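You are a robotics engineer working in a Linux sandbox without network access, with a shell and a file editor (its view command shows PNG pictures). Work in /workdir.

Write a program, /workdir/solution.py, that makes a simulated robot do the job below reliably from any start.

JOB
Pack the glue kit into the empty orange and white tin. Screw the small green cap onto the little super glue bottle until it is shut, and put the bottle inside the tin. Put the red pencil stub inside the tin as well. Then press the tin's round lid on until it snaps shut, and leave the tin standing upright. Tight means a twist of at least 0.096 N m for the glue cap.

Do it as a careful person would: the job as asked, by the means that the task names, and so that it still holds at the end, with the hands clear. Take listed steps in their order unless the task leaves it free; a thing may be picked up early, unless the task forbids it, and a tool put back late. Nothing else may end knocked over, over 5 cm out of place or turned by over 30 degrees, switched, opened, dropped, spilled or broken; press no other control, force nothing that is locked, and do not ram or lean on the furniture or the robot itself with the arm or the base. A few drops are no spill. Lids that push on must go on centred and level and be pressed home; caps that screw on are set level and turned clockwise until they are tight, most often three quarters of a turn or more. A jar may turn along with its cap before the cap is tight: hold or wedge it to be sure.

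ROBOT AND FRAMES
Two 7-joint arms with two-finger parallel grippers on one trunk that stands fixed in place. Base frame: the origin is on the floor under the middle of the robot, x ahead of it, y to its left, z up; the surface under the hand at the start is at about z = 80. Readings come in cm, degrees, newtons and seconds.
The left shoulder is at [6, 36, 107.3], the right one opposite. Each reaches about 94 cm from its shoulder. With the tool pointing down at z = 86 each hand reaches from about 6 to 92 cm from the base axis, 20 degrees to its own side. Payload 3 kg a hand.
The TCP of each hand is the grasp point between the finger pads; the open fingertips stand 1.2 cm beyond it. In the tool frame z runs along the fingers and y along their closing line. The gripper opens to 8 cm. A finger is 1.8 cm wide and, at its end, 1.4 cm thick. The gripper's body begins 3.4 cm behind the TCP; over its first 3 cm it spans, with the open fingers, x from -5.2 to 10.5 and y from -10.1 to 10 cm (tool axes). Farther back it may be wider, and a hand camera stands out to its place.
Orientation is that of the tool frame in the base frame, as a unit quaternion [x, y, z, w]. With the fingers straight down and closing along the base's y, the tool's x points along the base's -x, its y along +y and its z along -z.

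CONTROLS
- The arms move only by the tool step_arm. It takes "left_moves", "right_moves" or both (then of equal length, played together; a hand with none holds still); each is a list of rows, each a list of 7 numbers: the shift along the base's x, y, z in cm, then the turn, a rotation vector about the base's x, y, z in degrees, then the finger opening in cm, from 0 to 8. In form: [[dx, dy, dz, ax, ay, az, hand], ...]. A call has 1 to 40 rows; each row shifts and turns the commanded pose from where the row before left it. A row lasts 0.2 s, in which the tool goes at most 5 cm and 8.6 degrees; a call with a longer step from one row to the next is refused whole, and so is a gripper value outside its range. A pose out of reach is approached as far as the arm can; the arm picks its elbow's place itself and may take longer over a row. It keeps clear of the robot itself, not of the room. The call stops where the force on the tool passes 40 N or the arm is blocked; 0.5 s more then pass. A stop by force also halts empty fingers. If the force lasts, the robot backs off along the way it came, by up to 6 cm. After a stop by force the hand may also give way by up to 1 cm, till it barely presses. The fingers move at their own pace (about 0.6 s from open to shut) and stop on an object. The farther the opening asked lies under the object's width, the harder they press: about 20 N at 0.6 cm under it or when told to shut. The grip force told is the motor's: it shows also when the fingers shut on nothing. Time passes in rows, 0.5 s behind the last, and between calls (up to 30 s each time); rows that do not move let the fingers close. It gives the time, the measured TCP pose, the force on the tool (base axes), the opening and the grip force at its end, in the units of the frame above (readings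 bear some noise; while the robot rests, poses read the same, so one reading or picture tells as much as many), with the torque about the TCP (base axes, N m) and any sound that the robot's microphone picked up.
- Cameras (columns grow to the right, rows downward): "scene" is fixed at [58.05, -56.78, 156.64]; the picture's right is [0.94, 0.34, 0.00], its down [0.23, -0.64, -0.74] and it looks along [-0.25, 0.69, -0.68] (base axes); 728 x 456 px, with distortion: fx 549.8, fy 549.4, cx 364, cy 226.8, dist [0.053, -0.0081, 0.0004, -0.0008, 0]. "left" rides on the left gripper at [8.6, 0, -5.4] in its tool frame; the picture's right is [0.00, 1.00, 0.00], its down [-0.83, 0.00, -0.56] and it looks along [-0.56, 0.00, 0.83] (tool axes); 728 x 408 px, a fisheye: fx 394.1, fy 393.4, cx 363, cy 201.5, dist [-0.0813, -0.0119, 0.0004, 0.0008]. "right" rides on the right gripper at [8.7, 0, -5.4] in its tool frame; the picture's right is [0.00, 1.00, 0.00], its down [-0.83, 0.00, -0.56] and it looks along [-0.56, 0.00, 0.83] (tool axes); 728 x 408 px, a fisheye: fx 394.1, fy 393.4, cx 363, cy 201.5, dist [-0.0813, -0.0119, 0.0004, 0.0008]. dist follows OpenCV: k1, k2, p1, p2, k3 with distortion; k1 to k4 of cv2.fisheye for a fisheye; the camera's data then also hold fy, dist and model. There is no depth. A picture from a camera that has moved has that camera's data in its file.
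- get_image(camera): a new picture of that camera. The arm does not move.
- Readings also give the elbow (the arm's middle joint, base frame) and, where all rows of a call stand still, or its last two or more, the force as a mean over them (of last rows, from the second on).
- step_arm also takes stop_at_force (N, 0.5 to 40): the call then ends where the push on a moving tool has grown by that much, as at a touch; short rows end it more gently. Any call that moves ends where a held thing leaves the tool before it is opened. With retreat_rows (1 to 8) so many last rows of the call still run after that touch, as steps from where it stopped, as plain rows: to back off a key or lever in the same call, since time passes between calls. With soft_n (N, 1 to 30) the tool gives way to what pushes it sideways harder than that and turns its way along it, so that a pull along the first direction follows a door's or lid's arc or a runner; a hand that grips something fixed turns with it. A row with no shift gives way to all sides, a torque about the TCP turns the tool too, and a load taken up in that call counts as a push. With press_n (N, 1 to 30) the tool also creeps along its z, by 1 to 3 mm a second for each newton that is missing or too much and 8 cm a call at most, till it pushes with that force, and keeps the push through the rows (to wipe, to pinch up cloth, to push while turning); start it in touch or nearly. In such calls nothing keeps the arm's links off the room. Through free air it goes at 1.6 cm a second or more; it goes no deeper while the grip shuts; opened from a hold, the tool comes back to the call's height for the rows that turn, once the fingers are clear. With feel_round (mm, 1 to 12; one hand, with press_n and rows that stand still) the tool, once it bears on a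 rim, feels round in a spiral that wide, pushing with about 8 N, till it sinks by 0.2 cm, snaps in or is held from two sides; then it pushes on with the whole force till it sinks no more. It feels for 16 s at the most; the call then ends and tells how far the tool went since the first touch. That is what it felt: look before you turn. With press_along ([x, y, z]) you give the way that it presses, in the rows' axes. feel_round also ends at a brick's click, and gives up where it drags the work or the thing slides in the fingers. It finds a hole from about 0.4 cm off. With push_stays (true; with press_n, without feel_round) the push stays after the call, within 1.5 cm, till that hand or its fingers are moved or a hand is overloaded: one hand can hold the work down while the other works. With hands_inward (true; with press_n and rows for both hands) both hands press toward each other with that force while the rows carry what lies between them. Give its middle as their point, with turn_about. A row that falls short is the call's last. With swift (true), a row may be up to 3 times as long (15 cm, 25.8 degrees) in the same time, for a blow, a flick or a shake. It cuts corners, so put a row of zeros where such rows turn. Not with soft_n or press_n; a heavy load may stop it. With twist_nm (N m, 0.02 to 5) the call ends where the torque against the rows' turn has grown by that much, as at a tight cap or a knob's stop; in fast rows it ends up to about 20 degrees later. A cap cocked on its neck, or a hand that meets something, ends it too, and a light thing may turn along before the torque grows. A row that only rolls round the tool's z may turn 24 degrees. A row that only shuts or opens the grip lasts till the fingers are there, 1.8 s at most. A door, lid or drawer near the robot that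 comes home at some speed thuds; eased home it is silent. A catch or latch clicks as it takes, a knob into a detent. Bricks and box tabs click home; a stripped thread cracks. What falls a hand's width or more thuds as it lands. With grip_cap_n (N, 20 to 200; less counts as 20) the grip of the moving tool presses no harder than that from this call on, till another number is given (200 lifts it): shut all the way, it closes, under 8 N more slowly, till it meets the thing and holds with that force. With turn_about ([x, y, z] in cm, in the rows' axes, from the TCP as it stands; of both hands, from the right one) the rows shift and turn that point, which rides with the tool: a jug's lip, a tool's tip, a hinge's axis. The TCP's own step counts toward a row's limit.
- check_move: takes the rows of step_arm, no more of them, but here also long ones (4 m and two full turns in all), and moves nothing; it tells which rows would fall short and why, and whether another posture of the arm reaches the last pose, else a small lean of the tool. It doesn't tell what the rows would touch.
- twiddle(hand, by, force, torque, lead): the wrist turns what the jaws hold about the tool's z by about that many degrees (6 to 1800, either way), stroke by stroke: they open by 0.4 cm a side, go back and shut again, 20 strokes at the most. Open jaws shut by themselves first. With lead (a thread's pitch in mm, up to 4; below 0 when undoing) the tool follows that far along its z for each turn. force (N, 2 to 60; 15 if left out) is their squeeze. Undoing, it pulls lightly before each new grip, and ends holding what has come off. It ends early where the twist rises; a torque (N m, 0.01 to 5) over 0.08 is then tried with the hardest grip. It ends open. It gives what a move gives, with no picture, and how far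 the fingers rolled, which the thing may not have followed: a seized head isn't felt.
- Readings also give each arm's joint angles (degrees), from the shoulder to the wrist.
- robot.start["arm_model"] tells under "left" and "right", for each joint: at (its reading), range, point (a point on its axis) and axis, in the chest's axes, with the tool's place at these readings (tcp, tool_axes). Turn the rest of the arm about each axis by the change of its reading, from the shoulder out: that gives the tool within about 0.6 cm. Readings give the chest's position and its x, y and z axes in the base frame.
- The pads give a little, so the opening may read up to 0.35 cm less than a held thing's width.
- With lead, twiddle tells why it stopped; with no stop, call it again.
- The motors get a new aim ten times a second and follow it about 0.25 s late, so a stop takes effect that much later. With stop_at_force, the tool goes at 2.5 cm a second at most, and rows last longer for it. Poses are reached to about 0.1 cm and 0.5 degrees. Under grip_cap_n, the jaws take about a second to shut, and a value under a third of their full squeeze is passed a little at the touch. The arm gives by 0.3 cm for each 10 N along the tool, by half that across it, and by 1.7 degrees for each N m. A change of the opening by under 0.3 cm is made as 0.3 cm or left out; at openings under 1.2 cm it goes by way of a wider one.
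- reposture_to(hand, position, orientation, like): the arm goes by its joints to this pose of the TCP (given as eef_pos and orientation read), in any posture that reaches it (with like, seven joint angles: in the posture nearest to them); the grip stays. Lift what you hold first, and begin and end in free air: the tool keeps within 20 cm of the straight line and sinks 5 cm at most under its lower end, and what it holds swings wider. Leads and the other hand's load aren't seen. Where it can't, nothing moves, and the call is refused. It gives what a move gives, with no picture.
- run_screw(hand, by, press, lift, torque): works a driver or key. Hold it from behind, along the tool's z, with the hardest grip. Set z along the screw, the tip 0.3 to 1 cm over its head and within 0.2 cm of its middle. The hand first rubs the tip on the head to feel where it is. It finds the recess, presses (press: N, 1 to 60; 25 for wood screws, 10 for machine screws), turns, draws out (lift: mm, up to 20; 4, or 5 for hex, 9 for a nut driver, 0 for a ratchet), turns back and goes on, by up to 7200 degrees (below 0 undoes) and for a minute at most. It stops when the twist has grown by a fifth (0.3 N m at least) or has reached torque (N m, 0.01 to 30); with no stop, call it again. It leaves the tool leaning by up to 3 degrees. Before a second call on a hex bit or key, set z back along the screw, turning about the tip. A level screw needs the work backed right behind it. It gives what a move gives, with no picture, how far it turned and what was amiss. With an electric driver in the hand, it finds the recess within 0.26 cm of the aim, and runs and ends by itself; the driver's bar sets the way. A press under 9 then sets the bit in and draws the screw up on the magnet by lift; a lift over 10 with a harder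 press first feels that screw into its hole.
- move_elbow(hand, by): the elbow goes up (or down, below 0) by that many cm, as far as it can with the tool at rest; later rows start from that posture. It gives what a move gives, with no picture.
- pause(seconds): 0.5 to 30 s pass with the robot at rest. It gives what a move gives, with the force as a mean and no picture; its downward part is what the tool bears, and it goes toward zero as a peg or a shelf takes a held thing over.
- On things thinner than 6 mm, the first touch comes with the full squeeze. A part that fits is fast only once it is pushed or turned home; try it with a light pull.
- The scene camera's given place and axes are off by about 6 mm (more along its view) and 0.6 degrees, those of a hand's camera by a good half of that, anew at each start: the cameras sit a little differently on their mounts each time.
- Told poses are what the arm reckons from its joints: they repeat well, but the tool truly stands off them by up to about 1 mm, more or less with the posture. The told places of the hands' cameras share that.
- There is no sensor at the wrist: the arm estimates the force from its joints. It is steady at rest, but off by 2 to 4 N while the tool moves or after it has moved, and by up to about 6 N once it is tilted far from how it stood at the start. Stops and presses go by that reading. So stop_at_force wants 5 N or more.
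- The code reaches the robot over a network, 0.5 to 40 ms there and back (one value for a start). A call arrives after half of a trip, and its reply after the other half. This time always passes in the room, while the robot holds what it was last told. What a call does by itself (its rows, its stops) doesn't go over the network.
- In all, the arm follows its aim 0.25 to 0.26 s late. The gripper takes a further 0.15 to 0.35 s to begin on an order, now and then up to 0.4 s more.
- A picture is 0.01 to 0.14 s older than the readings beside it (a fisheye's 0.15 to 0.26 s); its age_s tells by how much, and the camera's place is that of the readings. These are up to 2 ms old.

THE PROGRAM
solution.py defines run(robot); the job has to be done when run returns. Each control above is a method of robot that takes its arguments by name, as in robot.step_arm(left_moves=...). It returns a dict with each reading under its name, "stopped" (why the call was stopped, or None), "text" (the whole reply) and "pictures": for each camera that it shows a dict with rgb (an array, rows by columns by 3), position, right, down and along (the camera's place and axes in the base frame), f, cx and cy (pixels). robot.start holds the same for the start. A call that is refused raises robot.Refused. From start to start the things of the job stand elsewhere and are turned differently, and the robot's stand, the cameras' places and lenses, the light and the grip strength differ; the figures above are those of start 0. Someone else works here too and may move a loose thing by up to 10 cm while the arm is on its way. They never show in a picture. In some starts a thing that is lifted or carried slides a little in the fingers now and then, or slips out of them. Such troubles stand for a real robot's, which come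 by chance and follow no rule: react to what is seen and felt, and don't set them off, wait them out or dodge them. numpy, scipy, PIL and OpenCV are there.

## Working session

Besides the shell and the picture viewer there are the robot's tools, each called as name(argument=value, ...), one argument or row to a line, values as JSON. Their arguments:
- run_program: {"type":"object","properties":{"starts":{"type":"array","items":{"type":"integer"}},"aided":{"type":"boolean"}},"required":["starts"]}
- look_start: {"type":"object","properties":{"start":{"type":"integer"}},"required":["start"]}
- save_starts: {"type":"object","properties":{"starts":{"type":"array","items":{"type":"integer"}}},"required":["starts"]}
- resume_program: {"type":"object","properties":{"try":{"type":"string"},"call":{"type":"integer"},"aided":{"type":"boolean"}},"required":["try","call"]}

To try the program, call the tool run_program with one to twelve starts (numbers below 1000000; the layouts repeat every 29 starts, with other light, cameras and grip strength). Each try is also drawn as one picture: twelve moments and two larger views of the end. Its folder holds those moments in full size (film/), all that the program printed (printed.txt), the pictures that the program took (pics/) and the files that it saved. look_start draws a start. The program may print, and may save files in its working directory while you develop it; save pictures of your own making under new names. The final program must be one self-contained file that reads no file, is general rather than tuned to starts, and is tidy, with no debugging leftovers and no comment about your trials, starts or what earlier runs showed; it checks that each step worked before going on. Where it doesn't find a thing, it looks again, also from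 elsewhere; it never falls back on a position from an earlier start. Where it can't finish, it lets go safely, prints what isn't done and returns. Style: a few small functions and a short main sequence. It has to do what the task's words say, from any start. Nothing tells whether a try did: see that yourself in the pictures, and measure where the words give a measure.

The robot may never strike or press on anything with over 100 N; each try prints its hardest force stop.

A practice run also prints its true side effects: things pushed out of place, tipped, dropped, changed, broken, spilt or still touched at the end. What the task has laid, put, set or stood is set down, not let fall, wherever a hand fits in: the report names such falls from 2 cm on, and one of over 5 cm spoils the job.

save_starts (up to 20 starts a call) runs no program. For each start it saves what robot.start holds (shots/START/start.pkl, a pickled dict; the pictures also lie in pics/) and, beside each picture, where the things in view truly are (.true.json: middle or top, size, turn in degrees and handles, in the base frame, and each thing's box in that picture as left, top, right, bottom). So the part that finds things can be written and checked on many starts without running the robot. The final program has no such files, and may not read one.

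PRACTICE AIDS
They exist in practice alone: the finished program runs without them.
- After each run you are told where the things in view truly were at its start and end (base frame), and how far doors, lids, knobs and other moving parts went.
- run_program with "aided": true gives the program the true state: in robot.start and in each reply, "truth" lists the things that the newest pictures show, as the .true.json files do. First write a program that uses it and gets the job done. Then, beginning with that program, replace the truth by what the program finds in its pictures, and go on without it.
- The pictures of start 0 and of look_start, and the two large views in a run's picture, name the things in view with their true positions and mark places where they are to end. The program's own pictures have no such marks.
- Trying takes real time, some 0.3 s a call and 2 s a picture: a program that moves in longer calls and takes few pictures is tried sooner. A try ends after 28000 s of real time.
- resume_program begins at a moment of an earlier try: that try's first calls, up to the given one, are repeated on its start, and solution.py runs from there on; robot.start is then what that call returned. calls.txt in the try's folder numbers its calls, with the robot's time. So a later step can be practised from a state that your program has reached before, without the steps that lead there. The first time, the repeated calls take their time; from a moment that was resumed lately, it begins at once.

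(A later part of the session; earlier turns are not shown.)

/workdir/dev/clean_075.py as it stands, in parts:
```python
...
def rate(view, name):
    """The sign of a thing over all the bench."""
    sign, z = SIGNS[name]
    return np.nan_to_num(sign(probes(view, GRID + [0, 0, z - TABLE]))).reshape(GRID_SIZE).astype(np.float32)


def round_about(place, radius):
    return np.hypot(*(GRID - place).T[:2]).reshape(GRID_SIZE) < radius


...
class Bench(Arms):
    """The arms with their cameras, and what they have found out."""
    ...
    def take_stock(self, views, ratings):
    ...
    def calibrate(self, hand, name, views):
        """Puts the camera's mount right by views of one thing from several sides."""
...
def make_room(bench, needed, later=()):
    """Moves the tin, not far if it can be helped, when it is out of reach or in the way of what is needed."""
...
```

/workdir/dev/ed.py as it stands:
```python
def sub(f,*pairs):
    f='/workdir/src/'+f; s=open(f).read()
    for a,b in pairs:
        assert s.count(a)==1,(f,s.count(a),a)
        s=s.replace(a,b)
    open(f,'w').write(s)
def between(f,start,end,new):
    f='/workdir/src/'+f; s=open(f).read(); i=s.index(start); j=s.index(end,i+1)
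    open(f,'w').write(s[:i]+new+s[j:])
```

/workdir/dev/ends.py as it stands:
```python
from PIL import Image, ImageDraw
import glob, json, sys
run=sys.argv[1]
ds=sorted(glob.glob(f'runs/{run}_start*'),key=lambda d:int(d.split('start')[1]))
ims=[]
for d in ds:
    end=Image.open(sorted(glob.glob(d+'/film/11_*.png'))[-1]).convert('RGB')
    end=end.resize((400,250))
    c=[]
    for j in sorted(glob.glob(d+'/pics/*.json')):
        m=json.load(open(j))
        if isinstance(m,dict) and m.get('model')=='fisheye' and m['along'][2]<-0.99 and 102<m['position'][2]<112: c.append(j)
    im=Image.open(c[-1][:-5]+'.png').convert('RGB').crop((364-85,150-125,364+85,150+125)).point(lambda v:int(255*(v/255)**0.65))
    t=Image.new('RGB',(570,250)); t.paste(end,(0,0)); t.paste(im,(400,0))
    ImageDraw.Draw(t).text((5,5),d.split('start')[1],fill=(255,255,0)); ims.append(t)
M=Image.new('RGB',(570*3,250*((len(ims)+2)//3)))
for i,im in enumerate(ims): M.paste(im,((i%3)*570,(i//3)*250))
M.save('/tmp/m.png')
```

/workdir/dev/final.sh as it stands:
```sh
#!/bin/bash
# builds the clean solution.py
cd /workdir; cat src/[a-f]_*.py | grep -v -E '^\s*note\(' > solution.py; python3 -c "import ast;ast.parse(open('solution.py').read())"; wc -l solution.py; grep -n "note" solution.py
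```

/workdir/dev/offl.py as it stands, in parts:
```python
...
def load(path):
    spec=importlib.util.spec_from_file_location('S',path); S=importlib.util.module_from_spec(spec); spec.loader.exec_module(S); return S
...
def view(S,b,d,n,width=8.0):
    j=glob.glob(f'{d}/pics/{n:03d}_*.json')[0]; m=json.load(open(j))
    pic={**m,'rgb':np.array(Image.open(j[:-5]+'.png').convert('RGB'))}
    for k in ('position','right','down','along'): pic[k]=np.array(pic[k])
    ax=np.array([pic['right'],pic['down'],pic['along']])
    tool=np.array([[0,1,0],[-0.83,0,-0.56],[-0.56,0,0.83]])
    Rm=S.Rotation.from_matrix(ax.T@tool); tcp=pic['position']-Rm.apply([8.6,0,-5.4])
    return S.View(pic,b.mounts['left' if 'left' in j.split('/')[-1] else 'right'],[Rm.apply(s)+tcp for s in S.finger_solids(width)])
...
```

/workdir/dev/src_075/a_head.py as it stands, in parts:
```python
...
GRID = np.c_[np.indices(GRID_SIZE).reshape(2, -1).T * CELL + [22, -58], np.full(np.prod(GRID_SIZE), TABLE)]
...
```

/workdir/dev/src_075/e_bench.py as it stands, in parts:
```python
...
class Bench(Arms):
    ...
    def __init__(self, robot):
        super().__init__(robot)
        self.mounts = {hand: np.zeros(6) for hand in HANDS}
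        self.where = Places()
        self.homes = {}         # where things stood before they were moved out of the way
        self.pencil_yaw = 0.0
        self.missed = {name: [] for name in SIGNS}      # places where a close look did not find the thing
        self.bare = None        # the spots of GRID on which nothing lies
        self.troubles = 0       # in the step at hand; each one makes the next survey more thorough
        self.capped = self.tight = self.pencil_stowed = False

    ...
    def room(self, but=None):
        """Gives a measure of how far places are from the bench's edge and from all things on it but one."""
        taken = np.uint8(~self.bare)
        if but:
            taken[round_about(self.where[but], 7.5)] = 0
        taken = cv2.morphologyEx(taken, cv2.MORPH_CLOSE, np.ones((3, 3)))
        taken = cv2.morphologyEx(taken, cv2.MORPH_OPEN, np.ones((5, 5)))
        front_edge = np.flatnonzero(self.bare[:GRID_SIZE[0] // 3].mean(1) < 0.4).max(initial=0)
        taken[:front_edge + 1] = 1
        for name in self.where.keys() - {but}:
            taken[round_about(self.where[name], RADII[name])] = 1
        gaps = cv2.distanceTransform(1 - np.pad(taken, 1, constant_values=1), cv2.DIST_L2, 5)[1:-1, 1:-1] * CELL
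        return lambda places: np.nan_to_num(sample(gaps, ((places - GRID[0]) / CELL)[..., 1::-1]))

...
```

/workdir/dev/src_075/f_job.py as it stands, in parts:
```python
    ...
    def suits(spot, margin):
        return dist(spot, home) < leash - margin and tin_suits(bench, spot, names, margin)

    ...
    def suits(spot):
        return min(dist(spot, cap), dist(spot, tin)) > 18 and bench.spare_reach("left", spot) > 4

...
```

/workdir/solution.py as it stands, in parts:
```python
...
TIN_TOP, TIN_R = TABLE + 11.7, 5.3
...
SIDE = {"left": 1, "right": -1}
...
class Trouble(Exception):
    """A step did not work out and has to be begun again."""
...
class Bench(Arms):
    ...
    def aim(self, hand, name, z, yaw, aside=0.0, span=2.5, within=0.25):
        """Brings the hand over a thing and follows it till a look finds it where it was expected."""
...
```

```bash
cd /workdir && python3 - <<'E'
import pickle,numpy as np
rows=[r for r in pickle.load(open('/tmp/lidoff.pkl','rb')) if r[6]>91.85 and not r[0].startswith('042_start116')]
for k in (0,0.05,0.065,0.08):
    e=np.array([r[3]+k*np.array([1,-1 if r[1]=='left' else 1])-r[2] for r in rows]); n=np.hypot(*e.T)
    print(k,len(e),'rms',np.sqrt((n**2).mean()).round(3),'p90',np.percentile(n,90).round(3),'max',n.max().round(2))
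E
cat > dev/room229.py <<'E'
import sys; sys.path.insert(0,'dev'); from offl import *
S=load(sys.argv[1]); d='runs/075_start229'
b=S.Bench(R); b.where['lid']=np.array([48,-28,80.]); b.calibrate('right','lid',[view(S,b,d,n) for n in (22,26,30)]); print(b.mounts)
S.move_tin=lambda b,g:print('  -> move to',g)
ims=[]
for k,ns in enumerate(([35,37,41,43,47,49],[56,58,62,64,68,70,74,76],[83,85,89,91,95,97,101,103,107,109],[116,119,122,125,128,130,134,136,140,142],[148,150,153,155,159,161,164,166,170,172])):
    vs=[view(S,b,d,n) for n in ns]; b.troubles=k
    names=("tin", "cap", "fitted cap", "bottle", "pencil", "lid")
    b.take_stock(vs,{n:[S.rate(v,n) for v in vs] for n in names})
    print({k:v[:2].round(1).tolist() for k,v in b.where.items()})
    try: S.make_room(b,("cap", "fitted cap", "bottle"), ("pencil", "lid"))
    except S.Trouble as t: print('  ',t)
    room=b.room(but='tin'); start=b.where['tin']; print('   room at start',room(start[None]))
    r=room(S.GRID).reshape(S.GRID_SIZE)
    im=np.dstack([b.bare*100+(r>0)*60+(r>room(start[None])[0]-0.3)*90,b.bare*100+(r>0)*60,b.bare*100+(r>0)*60]).astype(np.uint8)
    im[S.round_about(start,1)]=255
    ims.append(cv2.resize(im[:110,50:230][::-1,::-1],None,fx=3,fy=3,interpolation=0))
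ims.append(ims[0]*0)
Image.fromarray(np.vstack([np.hstack(ims[:3]),np.hstack(ims[3:])])).save('/tmp/m.png')
E
python3 dev/room229.py dev/clean_075.py
```

```text
0 41 rms 0.139 p90 0.193 max 0.25
0.05 41 rms 0.104 p90 0.157 max 0.2
0.065 41 rms 0.101 p90 0.154 max 0.21
0.08 41 rms 0.103 p90 0.164 max 0.22
{'left': array([0., 0., 0., 0., 0., 0.]), 'right': array([ 0.2960144 , -0.33501172, -0.18582239, -0.11254426,  0.04059744,
        0.13047977])}
{'tin': [36.8, -10.8], 'cap': [52.0, 19.6], 'bottle': [46.4, -3.6], 'pencil': [55.4, -34.2], 'lid': [48.0, -28.0]}
   there is no free place for the tin
   room at start [5.2000003]
{'tin': [36.8, -10.8], 'cap': [52.0, 19.6], 'bottle': [46.4, -3.6], 'pencil': [55.3, -34.2], 'lid': [48.0, -28.0]}
   there is no free place for the tin
   room at start [5.2000003]
{'tin': [36.8, -10.8], 'cap': [52.0, 19.6], 'bottle': [46.8, -3.6], 'pencil': [55.4, -34.2], 'lid': [48.0, -28.0]}
   there is no free place for the tin
   room at start [5.2000003]
{'tin': [36.8, -10.8], 'cap': [52.0, 19.6], 'bottle': [46.8, -3.6], 'pencil': [55.4, -34.2], 'lid': [48.0, -28.0]}
   there is no free place for the tin
   room at start [5.2000003]
{'tin': [36.8, -10.8], 'cap': [52.0, 19.6], 'bottle': [46.8, -3.6], 'pencil': [55.4, -34.2], 'lid': [48.0, -28.0]}
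  -> move to [ 38.8 -19.6  80. ]
   room at start [5.2000003]
```

View /tmp/m.png

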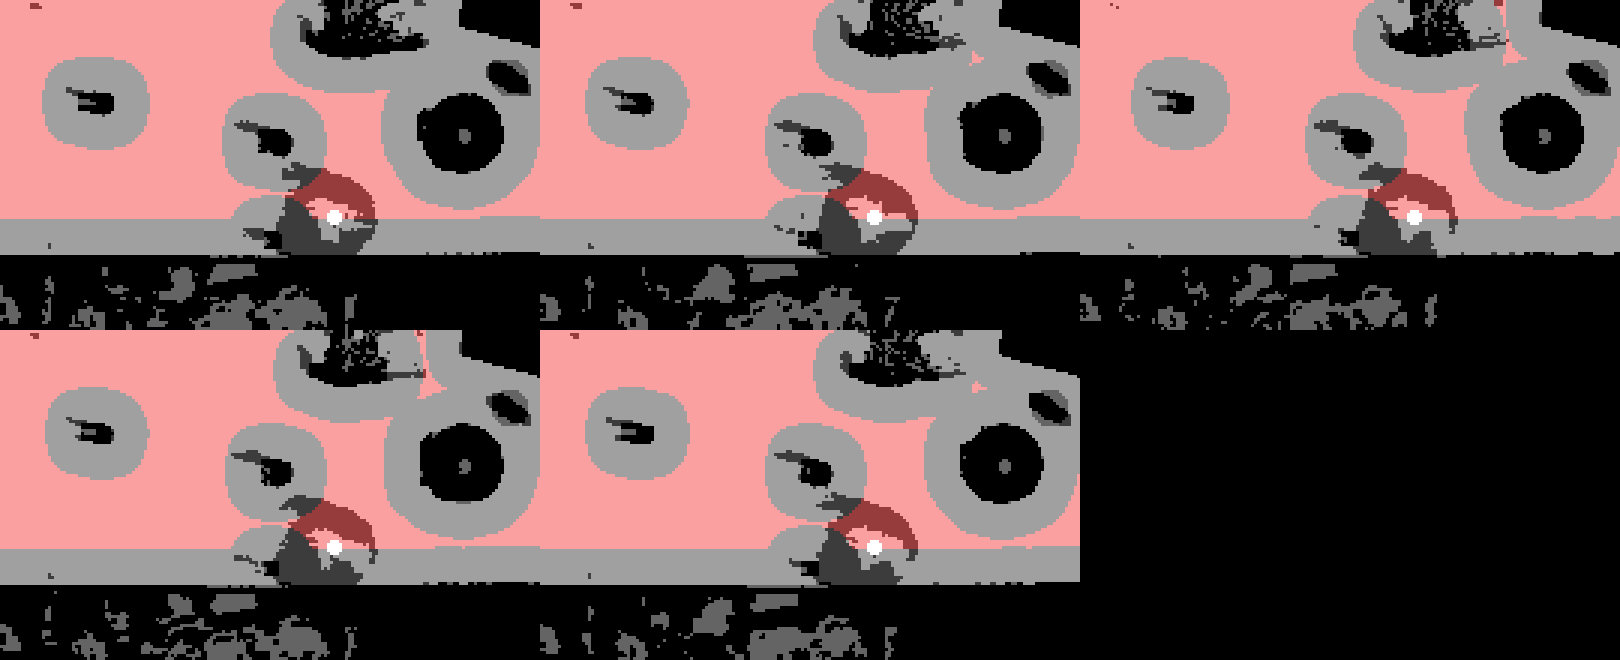

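```bash
cd /workdir && python3 - <<'E'
import sys; sys.path.insert(0,'dev')
from ed import sub
sub('e_bench.py',
('''        self.bare = None        # the spots of GRID on which nothing lies
''','''        self.bare = None        # the spots of GRID on which nothing lies
        self.speck = 5          # what is narrower than so many cells is taken for grain or shadow
'''),
('''cv2.MORPH_OPEN, np.ones((5, 5)))''','''cv2.MORPH_OPEN, np.ones((self.speck, self.speck)))'''))
E
grep -n "def clear_spot" -A22 src/*.py | head -40; grep -n "clear_spot(" src/*.py; grep -n "def lid_offset" -A8 src/f_job.py; grep -n "^LID_GRIP" src/f_job.py
```

```text
src/f_job.py:43:def clear_spot(bench, name, near, suits):
src/f_job.py-44-    """Of the spots that suit and to which the thing can be carried just over the bench, the nearest; or None."""
src/f_job.py-45-    start, room = bench.where[name], bench.room(but=name)
src/f_job.py-46-    spots = GRID.reshape(*GRID_SIZE, 3)[::3, ::3].reshape(-1, 3)
src/f_job.py-47-    ways = start + np.linspace(0, 1, 40)[:, None, None] * (spots - start)
src/f_job.py-48-    spots = spots[(room(spots) > 7) & (room(ways).min(0) > min(RADII[name] + 1, room(start[None])[0] - 0.3))]
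src/f_job.py-49-    return next(filter(suits, sorted(spots, key=lambda spot: dist(spot, near))), None)
src/f_job.py-50-
src/f_job.py-51-
src/f_job.py-52-def make_room(bench, needed, later=()):
src/f_job.py-53-    """Moves the tin, not far if it can be helped, when it is out of reach or in the way of what is needed."""
src/f_job.py-54-    def suits(spot, margin):
src/f_job.py-55-        return dist(spot, home) < leash - margin and tin_suits(bench, spot, names, margin)
src/f_job.py-56-
src/f_job.py-57-    home = bench.homes.get("tin", bench.where["tin"])
src/f_job.py-58-    for names, leash, spare in (((*needed, *later), 20, 2), (needed, 20, 2), (needed, 20, 0.6), (needed, 60, 0.6)):
src/f_job.py-59-        if suits(bench.where["tin"], 0):
src/f_job.py-60-            return
src/f_job.py-61-        goal = clear_spot(bench, "tin", home, lambda spot: suits(spot, spare))
src/f_job.py-62-        if goal is not None:
src/f_job.py-63-            return move_tin(bench, goal)
src/f_job.py-64-    raise Trouble("there is no free place for the tin")
src/f_job.py-65-
src/f_job.py:43:def clear_spot(bench, name, near, suits):
src/f_job.py:61:        goal = clear_spot(bench, "tin", home, lambda spot: suits(spot, spare))
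src/f_job.py:104:    goal = clear_spot(bench, "bottle", bottle, suits)
497:def lid_offset(bench, hand):
498-    """How far the lid lies off the tin's middle, by two views across each other."""
499-    views = [bench.aim(hand, "laid lid", TIN_TOP + 7, yaw, within=1.0) for yaw in (-SIDE[hand] * 90.0, 0.0)]
500-    lid = fit(views, LID, search(views, LID, bench.where["laid lid"], (1, 1, 0.5))[0], (1, 1, 0.5, 0, 0))[0]
501-    bench.where["laid lid"] = at(lid, LID_REST)
502-    tin = fit(views, TIN_WALL, search(views, TIN_WALL, at(lid, TABLE), (1.5, 1.5, 0))[0])[0]
503-    return (lid - tin) * [1, 1, 0]
504-
505-
425:LID_GRIP = 20.55        # between the two TCPs, when the backs of the open fingers squeeze the lid
```

```bash
cd /workdir && python3 - <<'E'
import sys; sys.path.insert(0,'dev')
from ed import sub
sub('f_job.py',
('def clear_spot(bench, name, near, suits):','def clear_spot(bench, name, near, suits, gap=7):'),
('(room(spots) > 7) &','(room(spots) > gap) &'),
('''    for names, leash, spare in (((*needed, *later), 20, 2), (needed, 20, 2), (needed, 20, 0.6), (needed, 60, 0.6)):
''','''    for names, leash, spare, gap in (((*needed, *later), 20, 2, 7), (needed, 20, 2, 7), (needed, 20, 0.6, 7),
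                                     (needed, 20, 0.6, 6.3), (needed, 60, 0.6, 6.3)):
'''),
('lambda spot: suits(spot, spare))','lambda spot: suits(spot, spare), gap)'),
('''    raise Trouble("there is no free place for the tin")
''','''    bench.speck = min(bench.speck + 2, 9)
    raise Trouble("there is no free place for the tin")
'''),
('''when the backs of the open fingers squeeze the lid
''','''when the backs of the open fingers squeeze the lid
WALL_SHIFT = 0.06       # seen from above, the tin's wall fits this much too far from the camera
'''),
('''    views = [bench.aim(hand, "laid lid", TIN_TOP + 7, yaw, within=1.0) for yaw in (-SIDE[hand] * 90.0, 0.0)]
''','''    yaws = (-SIDE[hand] * 90.0, 0.0)
    views = [bench.aim(hand, "laid lid", TIN_TOP + 7, yaw, within=1.0) for yaw in yaws]
'''),
('''    return (lid - tin) * [1, 1, 0]
''','''    return (lid - tin) * [1, 1, 0] + WALL_SHIFT * sum(map(heading, yaws))
'''))
E
dev/final.sh; diff dev/clean_075.py solution.py; awk 'length>120' solution.py | wc -l; python3 dev/room229.py solution.py | grep -v -E "^\{|room at|0\.13"
cat > dev/room_all.py <<'E'
import sys; sys.path.insert(0,'dev'); from offl import *
from multiprocessing import Pool
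def one(d):
    out=[]
    for path in ('dev/clean_075.py','solution.py'):
        S=load(path); b=S.Bench(R); res=[]
        S.move_tin=lambda b,g:res.append(g[:2].round(1).tolist())
        ns=[int(j.split('/')[-1][:3]) for j in sorted(glob.glob(d+'/pics/*.json')) if not j.endswith('.true.json')]; ns=[n for n in ns if n>0]
        names=("tin", "cap", "fitted cap", "bottle", "pencil", "lid")
        try:
            vs=[view(S,b,d,n) for n in ns[:6]]; b.take_stock(vs,{'lid':[S.rate(v,'lid') for v in vs]})
            b.calibrate('right','lid',[view(S,b,d,n) for n in ns[6:9]])
            vs=[view(S,b,d,n) for n in ns[9:15]]
            b.take_stock(vs,{n:[S.rate(v,n) for v in vs] for n in names})
            S.make_room(b,("cap", "fitted cap", "bottle"), ("pencil", "lid"))
        except S.Trouble as t: res.append(str(t))
        out.append(res)
    return d,int(d.split('start')[1])%29,out
ds=[d for r in ('041','048','049','072','073','074','075') for d in glob.glob(f'runs/{r}_start*')]
with Pool(4) as p: rs=p.map(one,ds)
print(len(rs),'same',sum(o[0]==o[1] for _,_,o in rs))
for d,l,o in sorted(rs,key=lambda r:r[1]):
    if o[0]!=o[1] or l==26 or any(isinstance(x,str) for x in o[1]): print(l,d,o)
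E
time OMP_NUM_THREADS=1 python3 dev/room_all.py
```

```text
1258 solution.py
547a548
>         self.speck = 5          # what is narrower than so many cells is taken for grain or shadow
590c591
<         taken = cv2.morphologyEx(taken, cv2.MORPH_OPEN, np.ones((5, 5)))
---
>         taken = cv2.morphologyEx(taken, cv2.MORPH_OPEN, np.ones((self.speck, self.speck)))
706c707
< def clear_spot(bench, name, near, suits):
---
> def clear_spot(bench, name, near, suits, gap=7):
711c712
<     spots = spots[(room(spots) > 7) & (room(ways).min(0) > min(RADII[name] + 1, room(start[None])[0] - 0.3))]
---
>     spots = spots[(room(spots) > gap) & (room(ways).min(0) > min(RADII[name] + 1, room(start[None])[0] - 0.3))]
721c722,723
<     for names, leash, spare in (((*needed, *later), 20, 2), (needed, 20, 2), (needed, 20, 0.6), (needed, 60, 0.6)):
---
>     for names, leash, spare, gap in (((*needed, *later), 20, 2, 7), (needed, 20, 2, 7), (needed, 20, 0.6, 7),
>                                      (needed, 20, 0.6, 6.3), (needed, 60, 0.6, 6.3)):
724c726
<         goal = clear_spot(bench, "tin", home, lambda spot: suits(spot, spare))
---
>         goal = clear_spot(bench, "tin", home, lambda spot: suits(spot, spare), gap)
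726a729
>     bench.speck = min(bench.speck + 2, 9)
1084a1088
> WALL_SHIFT = 0.06       # seen from above, the tin's wall fits this much too far from the camera
1157c1161,1162
<     views = [bench.aim(hand, "laid lid", TIN_TOP + 7, yaw, within=1.0) for yaw in (-SIDE[hand] * 90.0, 0.0)]
---
>     yaws = (-SIDE[hand] * 90.0, 0.0)
>     views = [bench.aim(hand, "laid lid", TIN_TOP + 7, yaw, within=1.0) for yaw in yaws]
1161c1166
<     return (lid - tin) * [1, 1, 0]
---
>     return (lid - tin) * [1, 1, 0] + WALL_SHIFT * sum(map(heading, yaws))
0
  -> move to [ 38.8 -19.6  80. ]
  -> move to [ 38.8 -19.6  80. ]
  -> move to [ 38.8 -19.6  80. ]
  -> move to [ 38.8 -19.6  80. ]
  -> move to [ 38.8 -19.6  80. ]
Still running in the background as job /tmp/bash_jobs.1000/41d18f42a814 (pid 13719).
```

```bash
nproc; ps -eo pid,pcpu,time,stat,cmd | grep room_all | head; cat /tmp/bash_jobs.1000/41d18f42a814/stderr | tail -3
```

```text
2
13848  0.0 00:00:00 S    grep room_all
```

```bash
sed -n '/^[0-9]* same/,$p' /tmp/bash_jobs.1000/41d18f42a814/stdout
```

```text
82 same 78
3 runs/074_start206 [['the tin is not seen on the bench'], ['the tin is not seen on the bench']]
26 runs/041_start26 [[[38.8, 11.6]], [[38.8, -19.6]]]
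26 runs/048_start84 [[[40.0, 12.8]], [[38.8, -19.6]]]
26 runs/048_start26 [[[38.8, 11.6]], [[38.8, -19.6]]]
26 runs/048_start55 [[[38.8, -19.6]], [[38.8, -19.6]]]
26 runs/075_start229 [['there is no free place for the tin'], [[38.8, -19.6]]]
```

run_program(
  starts=[258,287,247,223,224,225,226,213,232,233,234,235],
  aided=false,
)

```text
start 258: the program ran to its end; ended at 505 s after 362 calls; force stops 0; side effects: none; picture: runs/079_start258/film.png
truly, at the start (base frame, cm): super glue bottle middle [46.8, -3.4, 83.9], turned -42.0 degrees; wood varnish tin middle [36.9, -10.4, 85.8], turned 6.0 degrees; pencil stub middle [55.1, -34.6, 80.4], turned -127.0 degrees; glue cap middle [52.0, 20.0, 81.4], turned -90.0 degrees; bar clamp screw handle middle [76.4, -7.9, 81.3], turned to 0.0 degrees (shut -432.0, open 4032.0); pine spacer block middle [76.5, 35.0, 80.9], turned -10.0 degrees; lid middle [48.0, -28.0, 80.2], turned -90.0 degrees; sanding block middle [62.5, -17.0, 81.5], turned -82.0 degrees
truly, at the end (base frame, cm): wood varnish tin middle [39.0, -0.4, 85.8], turned 6.0 degrees; maple test piece middle [64.0, -63.5, 80.9], turned -86.0 degrees; torn glue card middle [65.6, -34.7, 80.0], turned -15.0 degrees
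truly, parts that move: bar clamp screw handle turns from -432 (shut) to 4032 (open) degrees: 0 at the start, 0 to 0 on the way, 0 at the end; bar clamp pad slides from -3 (shut) to 28 (open) mm: 0 at the start, 0 to 0 on the way, 0 at the end; bar clamp clutch lever turns from 0 (shut) to 14 (open) degrees: -0 at the start, -0 to -0 on the way, -0 at the end; bar clamp jaw slides from 30 (shut) to 325 (open) mm: 122.5 at the start, 122.5 to 122.5 on the way, 122.5 at the end; caliper slider slides from 0 (shut) to 150 (open) mm: 0 at the start, 0 to 0 on the way, 0 at the end
Beginning pack_pencil again because the pencil is not where it was.

start 287: the program ran to its end; ended at 447 s after 316 calls; force stops 0; side effects: none; picture: runs/079_start287/film.png
truly, at the start (base frame, cm): super glue bottle middle [46.8, -3.4, 83.9], turned -42.0 degrees; wood varnish tin middle [36.9, -10.4, 85.8], turned 6.0 degrees; pencil stub middle [55.1, -34.6, 80.4], turned -127.0 degrees; glue cap middle [52.0, 20.0, 81.4], turned -90.0 degrees; lid middle [48.0, -28.0, 80.2], turned -90.0 degrees; torn glue card middle [65.6, -34.7, 80.0], turned -15.0 degrees; sanding block middle [62.5, -17.0, 81.5], turned -82.0 degrees
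truly, at the end (base frame, cm): wood varnish tin middle [53.3, 0.7, 85.8], turned 7.0 degrees; maple test piece middle [64.0, -63.5, 80.9], turned -86.0 degrees; torn glue card middle [65.6, -34.7, 80.0], turned -15.0 degrees
truly, parts that move: bar clamp screw handle turns from -432 (shut) to 4032 (open) degrees: 0 at the start, 0 to 0 on the way, 0 at the end; bar clamp pad slides from -3 (shut) to 28 (open) mm: 0 at the start, 0 to 0 on the way, 0 at the end; bar clamp clutch lever turns from 0 (shut) to 14 (open) degrees: -0 at the start, -0 to -0 on the way, -0 at the end; bar clamp jaw slides from 30 (shut) to 325 (open) mm: 122.5 at the start, 122.5 to 122.5 on the way, 122.5 at the end; caliper slider slides from 0 (shut) to 150 (open) mm: 0 at the start, 0 to 0 on the way, 0 at the end; caliper zero button slides from 0 (shut) to 1 (open) mm: -0 at the start, -0 to -0 on the way, -0 at the end; caliper power button slides from 0 (shut) to 1 (open) mm: -0 at the start, -0 to -0 on the way, -0 at the end

start 247: the program ran to its end; ended at 497 s after 357 calls; force stops 0; side effects: none; picture: runs/079_start247/film.png
truly, at the start (base frame, cm): super glue bottle middle [56.4, 7.7, 83.9], turned -33.0 degrees; wood varnish tin middle [48.3, 18.0, 85.8], turned 76.0 degrees; pencil stub middle [48.5, -26.4, 80.4], turned 18.0 degrees; torn glue card middle [65.6, -24.7, 80.0], turned -15.0 degrees; sanding block middle [62.5, -7.0, 81.5], turned -82.0 degrees; glue cap middle [52.0, 30.0, 81.4], turned -90.0 degrees; lid middle [48.0, -18.0, 80.2], turned -90.0 degrees; card shim middle [78.5, -22.5, 80.0], turned -78.0 degrees; card shim middle [81.0, -28.5, 80.0], turned -110.0 degrees; bar clamp pad middle [80.6, -8.6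, 81.3], slid to 0.0 (shut -0.3, open 2.8)
truly, at the end (base frame, cm): super glue bottle middle [42.8, 11.6, 84.3], turned 35.0 degrees; wood varnish tin middle [42.2, 12.3, 85.8], turned 80.0 degrees; maple test piece middle [64.0, -53.5, 80.9], turned -86.0 degrees; lid middle [42.2, 12.3, 91.9], turned -90.0 degrees
truly, parts that move: bar clamp pad slides from -3 (shut) to 28 (open) mm: 0 at the start, 0 to 0 on the way, 0 at the end; bar clamp screw handle turns from -432 (shut) to 4032 (open) degrees: 0 at the start, 0 to 0 on the way, 0 at the end; bar clamp clutch lever turns from 0 (shut) to 14 (open) degrees: -0 at the start, -0 to -0 on the way, -0 at the end; bar clamp jaw slides from 30 (shut) to 325 (open) mm: 122.5 at the start, 122.5 to 122.5 on the way, 122.5 at the end; caliper slider slides from 0 (shut) to 150 (open) mm: 0 at the start, 0 to 0 on the way, 0 at the end
Beginning pack_glue again because the tin is not where it was.

start 223: the program ran to its end; ended at 440 s after 304 calls; force stops 0; side effects: none; picture: runs/079_start223/film.png
truly, at the start (base frame, cm): super glue bottle middle [63.3, -0.8, 83.9], turned 158.0 degrees; wood varnish tin middle [54.6, 3.1, 85.8], turned 94.0 degrees; pencil stub middle [49.2, -12.4, 80.4], turned -162.0 degrees; lid middle [48.0, -28.0, 80.2], turned -90.0 degrees; sanding block middle [62.5, -17.0, 81.5], turned -82.0 degrees; torn glue card middle [65.6, -34.7, 80.0], turned -15.0 degrees; glue cap middle [52.0, 20.0, 81.4], turned -90.0 degrees; card shim middle [78.5, -32.5, 80.0], turned -78.0 degrees; bar clamp pad middle [80.6, -18.6, 81.3], slid to 0.0 (shut -0.3, open 2.8)
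truly, at the end (base frame, cm): super glue bottle middle [45.4, 5.0, 84.3], turned -113.0 degrees; wood varnish tin middle [44.8, 5.7, 85.8], turned 92.0 degrees; maple test piece middle [64.0, -63.5, 80.9], turned -86.0 degrees; torn glue card middle [65.6, -34.7, 80.0], turned -15.0 degrees
truly, parts that move: bar clamp pad slides from -3 (shut) to 28 (open) mm: 0 at the start, 0 to 0 on the way, 0 at the end; bar clamp screw handle turns from -432 (shut) to 4032 (open) degrees: 0 at the start, 0 to 0 on the way, 0 at the end; bar clamp clutch lever turns from 0 (shut) to 14 (open) degrees: -0 at the start, -0 to -0 on the way, -0 at the end; bar clamp jaw slides from 30 (shut) to 325 (open) mm: 122.5 at the start, 122.5 to 122.5 on the way, 122.5 at the end; caliper slider slides from 0 (shut) to 150 (open) mm: 0 at the start, 0 to 0 on the way, 0 at the end; caliper power button slides from 0 (shut) to 1 (open) mm: -0 at the start, -0 to -0 on the way, -0 at the end

start 224: the program ran to its end; ended at 506 s after 360 calls; force stops 0; side effects: none; picture: runs/079_start224/film.png
truly, at the start (base frame, cm): super glue bottle middle [56.5, 11.1, 83.9], turned -85.0 degrees; wood varnish tin middle [37.2, -4.0, 85.8], turned 38.0 degrees; pencil stub middle [55.4, -29.9, 80.4], turned -66.0 degrees; sanding block middle [62.5, -17.0, 81.5], turned -82.0 degrees; torn glue card middle [65.6, -34.7, 80.0], turned -15.0 degrees; lid middle [48.0, -28.0, 80.2], turned -90.0 degrees; glue cap middle [52.0, 20.0, 81.4], turned -90.0 degrees; bar clamp pad middle [80.6, -18.6, 81.3], slid to 0.0 (shut -0.3, open 2.8); bar clamp screw handle middle [76.4, -7.9, 81.3], turned to 0.0 degrees (shut -432.0, open 4032.0); card shim middle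 [78.5, -32.5, 80.0], turned -78.0 degrees; bar clamp clutch lever middle [83.1, -12.9, 81.3], turned to -0.0 degrees (shut 0.0, open 14.0); bar clamp jaw middle [84.6, -14.1, 81.3], slid to 12.25 (shut 3.0, open 32.5); bar clamp middle [81.9, -10.8, 81.3], turned -69.0 degrees; card shim middle [81.0, -38.5, 80.0], turned -110.0 degrees; pine spacer block middle [76.5, 35.0, 80.9], turned -10.0 degrees
truly, at the end (base frame, cm): wood varnish tin middle [37.2, -4.0, 85.8], turned 38.0 degrees; maple test piece middle [64.0, -63.5, 80.9], turned -86.0 degrees; torn glue card middle [65.6, -34.7, 80.0], turned -15.0 degrees
truly, parts that move: bar clamp pad slides from -3 (shut) to 28 (open) mm: 0 at the start, 0 to 0 on the way, 0 at the end; bar clamp screw handle turns from -432 (shut) to 4032 (open) degrees: 0 at the start, 0 to 0 on the way, 0 at the end; bar clamp clutch lever turns from 0 (shut) to 14 (open) degrees: -0 at the start, -0 to -0 on the way, -0 at the end; bar clamp jaw slides from 30 (shut) to 325 (open) mm: 122.5 at the start, 122.5 to 122.5 on the way, 122.5 at the end; caliper slider slides from 0 (shut) to 150 (open) mm: 0 at the start, 0 to 0 on the way, 0 at the end; caliper power button slides from 0 (shut) to 1 (open) mm: -0 at the start, -0 to -0 on the way, -0 at the end; caliper zero button slides from 0 (shut) to 1 (open) mm: -0 at the start, -0 to -0 on the way, -0 at the end
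Beginning pack_pencil again because the pencil is not where it was.
Beginning pack_pencil again because a move ended early: stopped in row 4 (right hand): the held thing left the tool; the commanded pose is now the measured one.

start 225: the program ran to its end; ended at 474 s after 332 calls; force stops 0; side effects: none; picture: runs/079_start225/film.png
truly, at the start (base frame, cm): super glue bottle middle [59.3, 24.3, 83.9], turned -114.0 degrees; wood varnish tin middle [56.7, 14.7, 85.8], turned -108.0 degrees; pencil stub middle [46.2, 8.3, 80.4], turned 94.0 degrees; sanding block middle [62.5, -12.0, 81.5], turned -82.0 degrees; glue cap middle [52.0, 25.0, 81.4], turned -90.0 degrees; lid middle [48.0, -23.0, 80.2], turned -90.0 degrees
truly, at the end (base frame, cm): wood varnish tin middle [67.6, 6.7, 85.8], turned -109.0 degrees; maple test piece middle [64.0, -58.5, 80.9], turned -86.0 degrees
truly, parts that move: bar clamp screw handle turns from -432 (shut) to 4032 (open) degrees: 0 at the start, 0 to 0 on the way, 0 at the end; bar clamp pad slides from -3 (shut) to 28 (open) mm: 0 at the start, 0 to 0 on the way, 0 at the end; bar clamp clutch lever turns from 0 (shut) to 14 (open) degrees: -0 at the start, -0 to -0 on the way, -0 at the end; bar clamp jaw slides from 30 (shut) to 325 (open) mm: 122.5 at the start, 122.5 to 122.5 on the way, 122.5 at the end; caliper slider slides from 0 (shut) to 150 (open) mm: 0 at the start, 0 to 0 on the way, 0 at the end; caliper power button slides from 0 (shut) to 1 (open) mm: -0 at the start, -0 to -0 on the way, -0 at the end; caliper zero button slides from 0 (shut) to 1 (open) mm: -0 at the start, -0 to -0 on the way, -0 at the end
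Beginning pack_glue again because the tin is not where it was.

start 226: the program ran to its end; ended at 426 s after 296 calls; force stops 0; side effects: none; picture: runs/079_start226/film.png
truly, at the start (base frame, cm): super glue bottle middle [67.4, 20.1, 83.9], turned 102.0 degrees; wood varnish tin middle [48.8, -5.2, 85.8], turned 73.0 degrees; pencil stub middle [41.9, -16.5, 80.4], turned 62.0 degrees; lid middle [53.0, -23.0, 80.2], turned -90.0 degrees; glue cap middle [57.0, 25.0, 81.4], turned -90.0 degrees; sanding block middle [67.5, -12.0, 81.5], turned -82.0 degrees; torn glue card middle [70.6, -29.7, 80.0], turned -15.0 degrees; pine spacer block middle [81.5, 40.0, 80.9], turned -10.0 degrees
truly, at the end (base frame, cm): wood varnish tin middle [44.8, 5.7, 85.8], turned 75.0 degrees
truly, parts that move: bar clamp pad slides from -3 (shut) to 28 (open) mm: 0 at the start, 0 to 0 on the way, 0 at the end; bar clamp screw handle turns from -432 (shut) to 4032 (open) degrees: 0 at the start, 0 to 0 on the way, 0 at the end; bar clamp clutch lever turns from 0 (shut) to 14 (open) degrees: -0 at the start, -0 to -0 on the way, -0 at the end; bar clamp jaw slides from 30 (shut) to 325 (open) mm: 122.5 at the start, 122.5 to 122.5 on the way, 122.5 at the end; caliper slider slides from 0 (shut) to 150 (open) mm: 0 at the start, 0 to 0 on the way, 0 at the end; caliper power button slides from 0 (shut) to 1 (open) mm: -0 at the start, -0 to -0 on the way, -0 at the end; caliper zero button slides from 0 (shut) to 1 (open) mm: -0 at the start, -0 to -0 on the way, -0 at the end

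start 213: the program ran to its end; ended at 425 s after 311 calls; force stops 0; side effects: none; picture: runs/079_start213/film.png
truly, at the start (base frame, cm): super glue bottle middle [46.8, 21.3, 83.9], turned 41.0 degrees; wood varnish tin middle [49.0, 6.5, 85.8], turned 89.0 degrees; pencil stub middle [36.3, -25.6, 80.4], turned -13.0 degrees; glue cap middle [52.0, 25.0, 81.4], turned -90.0 degrees; sanding block middle [62.5, -12.0, 81.5], turned -82.0 degrees; bar clamp screw handle middle [76.4, -2.9, 81.3], turned to 0.0 degrees (shut -432.0, open 4032.0); lid middle [48.0, -23.0, 80.2], turned -90.0 degrees
truly, at the end (base frame, cm): wood varnish tin middle [56.9, 5.4, 85.8], turned 89.0 degrees; maple test piece middle [64.0, -58.5, 80.9], turned -86.0 degrees
truly, parts that move: bar clamp screw handle turns from -432 (shut) to 4032 (open) degrees: 0 at the start, 0 to 0 on the way, 0 at the end; bar clamp pad slides from -3 (shut) to 28 (open) mm: 0 at the start, 0 to 0 on the way, 0 at the end; bar clamp clutch lever turns from 0 (shut) to 14 (open) degrees: -0 at the start, -0 to -0 on the way, -0 at the end; bar clamp jaw slides from 30 (shut) to 325 (open) mm: 122.5 at the start, 122.5 to 122.5 on the way, 122.5 at the end; caliper zero button slides from 0 (shut) to 1 (open) mm: -0 at the start, -0 to -0 on the way, -0 at the end; caliper power button slides from 0 (shut) to 1 (open) mm: -0 at the start, -0 to -0 on the way, -0 at the end; caliper slider slides from 0 (shut) to 150 (open) mm: 0 at the start, 0 to 0 on the way, 0 at the end

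start 232: the program ran to its end; ended at 522 s after 374 calls; force stops 0; side effects: none; picture: runs/079_start232/film.png
truly, at the start (base frame, cm): super glue bottle middle [59.0, 43.9, 83.9], turned 48.0 degrees; wood varnish tin middle [38.9, -1.5, 85.8], turned 120.0 degrees; pencil stub middle [48.5, 16.2, 80.4], turned -35.0 degrees; glue cap middle [52.0, 30.0, 81.4], turned -90.0 degrees; sanding block middle [62.5, -7.0, 81.5], turned -82.0 degrees; bar clamp screw handle middle [76.4, 2.1, 81.3], turned to 0.0 degrees (shut -432.0, open 4032.0)
truly, at the end (base frame, cm): super glue bottle middle [39.6, 7.3, 84.3], turned 77.0 degrees; wood varnish tin middle [38.9, 8.2, 85.8], turned 117.0 degrees; maple test piece middle [64.0, -53.5, 80.9], turned -86.0 degrees
truly, parts that move: bar clamp screw handle turns from -432 (shut) to 4032 (open) degrees: 0 at the start, 0 to 0 on the way, 0 at the end; bar clamp pad slides from -3 (shut) to 28 (open) mm: 0 at the start, 0 to 0 on the way, 0 at the end; bar clamp clutch lever turns from 0 (shut) to 14 (open) degrees: -0 at the start, -0 to -0 on the way, -0 at the end; bar clamp jaw slides from 30 (shut) to 325 (open) mm: 122.5 at the start, 122.5 to 122.5 on the way, 122.5 at the end; caliper slider slides from 0 (shut) to 150 (open) mm: 0 at the start, 0 to 0 on the way, 0 at the end; caliper power button slides from 0 (shut) to 1 (open) mm: -0 at the start, -0 to -0 on the way, -0 at the end; caliper zero button slides from 0 (shut) to 1 (open) mm: -0 at the start, -0 to -0 on the way, -0 at the end
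Beginning pack_glue again because a move ended early: stopped in row 4 (left hand): the held thing left the tool; the commanded pose is now the measured one.

start 233: the program ran to its end; ended at 386 s after 265 calls; force stops 0; side effects: none; picture: runs/079_start233/film.png
truly, at the start (base frame, cm): super glue bottle middle [40.5, 17.0, 83.9], turned 144.0 degrees; wood varnish tin middle [56.8, 13.0, 85.8], turned 94.0 degrees; pencil stub middle [32.0, -6.7, 80.4], turned 90.0 degrees; glue cap middle [52.0, 25.0, 81.4], turned -90.0 degrees; sanding block middle [62.5, -12.0, 81.5], turned -82.0 degrees; lid middle [48.0, -23.0, 80.2], turned -90.0 degrees
truly, at the end (base frame, cm): wood varnish tin middle [56.9, 13.0, 85.8], turned 94.0 degrees; maple test piece middle [64.0, -58.5, 80.9], turned -86.0 degrees; lid middle [56.9, 13.0, 91.9], turned -90.0 degrees
truly, parts that move: bar clamp screw handle turns from -432 (shut) to 4032 (open) degrees: 0 at the start, 0 to 0 on the way, 0 at the end; bar clamp pad slides from -3 (shut) to 28 (open) mm: 0 at the start, 0 to 0 on the way, 0 at the end; bar clamp clutch lever turns from 0 (shut) to 14 (open) degrees: -0 at the start, -0 to -0 on the way, -0 at the end; bar clamp jaw slides from 30 (shut) to 325 (open) mm: 122.5 at the start, 122.5 to 122.5 on the way, 122.5 at the end; caliper slider slides from 0 (shut) to 150 (open) mm: 0 at the start, 0 to 0 on the way, 0 at the end; caliper zero button slides from 0 (shut) to 1 (open) mm: -0 at the start, -0 to -0 on the way, -0 at the end; caliper power button slides from 0 (shut) to 1 (open) mm: -0 at the start, -0 to -0 on the way, -0 at the end

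start 234: the program ran to its end; ended at 438 s after 324 calls; force stops 0; side effects: none; picture: runs/079_start234/film.png
truly, at the start (base frame, cm): super glue bottle middle [69.6, 33.4, 83.9], turned -116.0 degrees; wood varnish tin middle [54.0, 8.1, 85.8], turned 0.0 degrees; pencil stub middle [43.4, -1.0, 80.4], turned 167.0 degrees; glue cap middle [57.0, 20.0, 81.4], turned -90.0 degrees; sanding block middle [67.5, -17.0, 81.5], turned -82.0 degrees; lid middle [53.0, -28.0, 80.2], turned -90.0 degrees
truly, at the end (base frame, cm): wood varnish tin middle [58.2, 4.4, 85.8], turned 4.0 degrees
truly, parts that move: bar clamp screw handle turns from -432 (shut) to 4032 (open) degrees: 0 at the start, 0 to 0 on the way, 0 at the end; bar clamp pad slides from -3 (shut) to 28 (open) mm: 0 at the start, 0 to 0 on the way, 0 at the end; bar clamp clutch lever turns from 0 (shut) to 14 (open) degrees: -0 at the start, -0 to -0 on the way, -0 at the end; bar clamp jaw slides from 30 (shut) to 325 (open) mm: 122.5 at the start, 122.5 to 122.5 on the way, 122.5 at the end; caliper zero button slides from 0 (shut) to 1 (open) mm: -0 at the start, -0 to -0 on the way, -0 at the end; caliper slider slides from 0 (shut) to 150 (open) mm: 0 at the start, 0 to 0 on the way, 0 at the end; caliper lock screw turns from 0 (shut) to 180 (open) degrees: 0 at the start, 0 to 0 on the way, 0 at the end; caliper power button slides from 0 (shut) to 1 (open) mm: -0 at the start, -0 to -0 on the way, -0 at the end

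start 235: the program ran to its end; ended at 438 s after 296 calls; force stops 0; side effects: none; picture: runs/079_start235/film.png
truly, at the start (base frame, cm): super glue bottle middle [47.6, 16.4, 83.9], turned -133.0 degrees; wood varnish tin middle [74.8, 17.0, 85.8], turned 0.0 degrees; pencil stub middle [51.8, -37.2, 80.4], turned -43.0 degrees; glue cap middle [57.0, 20.0, 81.4], turned -90.0 degrees; pine spacer block middle [81.5, 35.0, 80.9], turned -10.0 degrees; sanding block middle [67.5, -17.0, 81.5], turned -82.0 degrees; lid middle [53.0, -28.0, 80.2], turned -90.0 degrees; torn glue card middle [70.6, -34.7, 80.0], turned -15.0 degrees
truly, at the end (base frame, cm): wood varnish tin middle [67.8, 8.0, 85.8], turned 4.0 degrees
truly, parts that move: bar clamp pad slides from -3 (shut) to 28 (open) mm: 0 at the start, 0 to 0 on the way, 0 at the end; bar clamp screw handle turns from -432 (shut) to 4032 (open) degrees: 0 at the start, 0 to 0 on the way, 0 at the end; bar clamp clutch lever turns from 0 (shut) to 14 (open) degrees: -0 at the start, -0 to -0 on the way, -0 at the end; bar clamp jaw slides from 30 (shut) to 325 (open) mm: 122.5 at the start, 122.5 to 122.5 on the way, 122.5 at the end; caliper slider slides from 0 (shut) to 150 (open) mm: 0 at the start, 0 to 0 on the way, 0 at the end; caliper power button slides from 0 (shut) to 1 (open) mm: -0 at the start, -0 to -0 on the way, -0 at the end; caliper zero button slides from 0 (shut) to 1 (open) mm: -0 at the start, -0 to -0 on the way, -0 at the end
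```

```bash
cd /workdir && python3 dev/ends.py 079 && python3 -c "
from PIL import Image
im=Image.open('/tmp/m.png'); im.resize((im.width*4//5,im.height*4//5)).save('/tmp/m.png')"; cmp solution.py runs/079_start235/solution.py && echo same; grep -n -E "truth|open\(|pickle|note\(" solution.py; cp solution.py dev/clean_079.py; for d in runs/079_start*; do echo -n "$(grep -c twiddle $d/calls.txt) "; done
```

```text
same
1 1 1 1 1 1 1 1 1 1 1 1 
```

View /tmp/m.png

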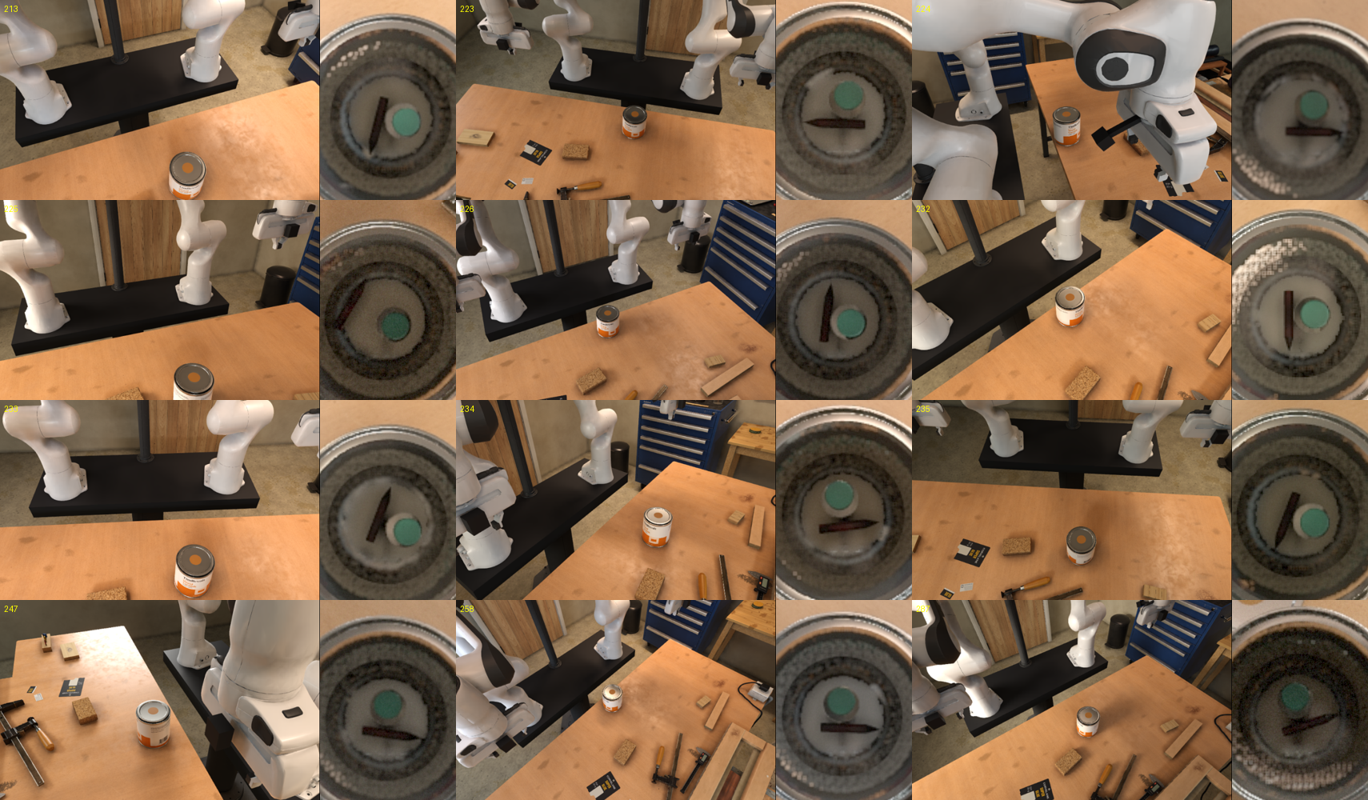

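```bash
cd /workdir && cmp solution.py dev/clean_079.py && echo "same as run 079" && python3 -m py_compile solution.py && wc -l solution.py && grep -nE "truth|open\(|pickle|imwrite|\.save\(|np\.load" solution.py; echo "grep done"
```

```text
same as run 079
1258 solution.py
grep done
```

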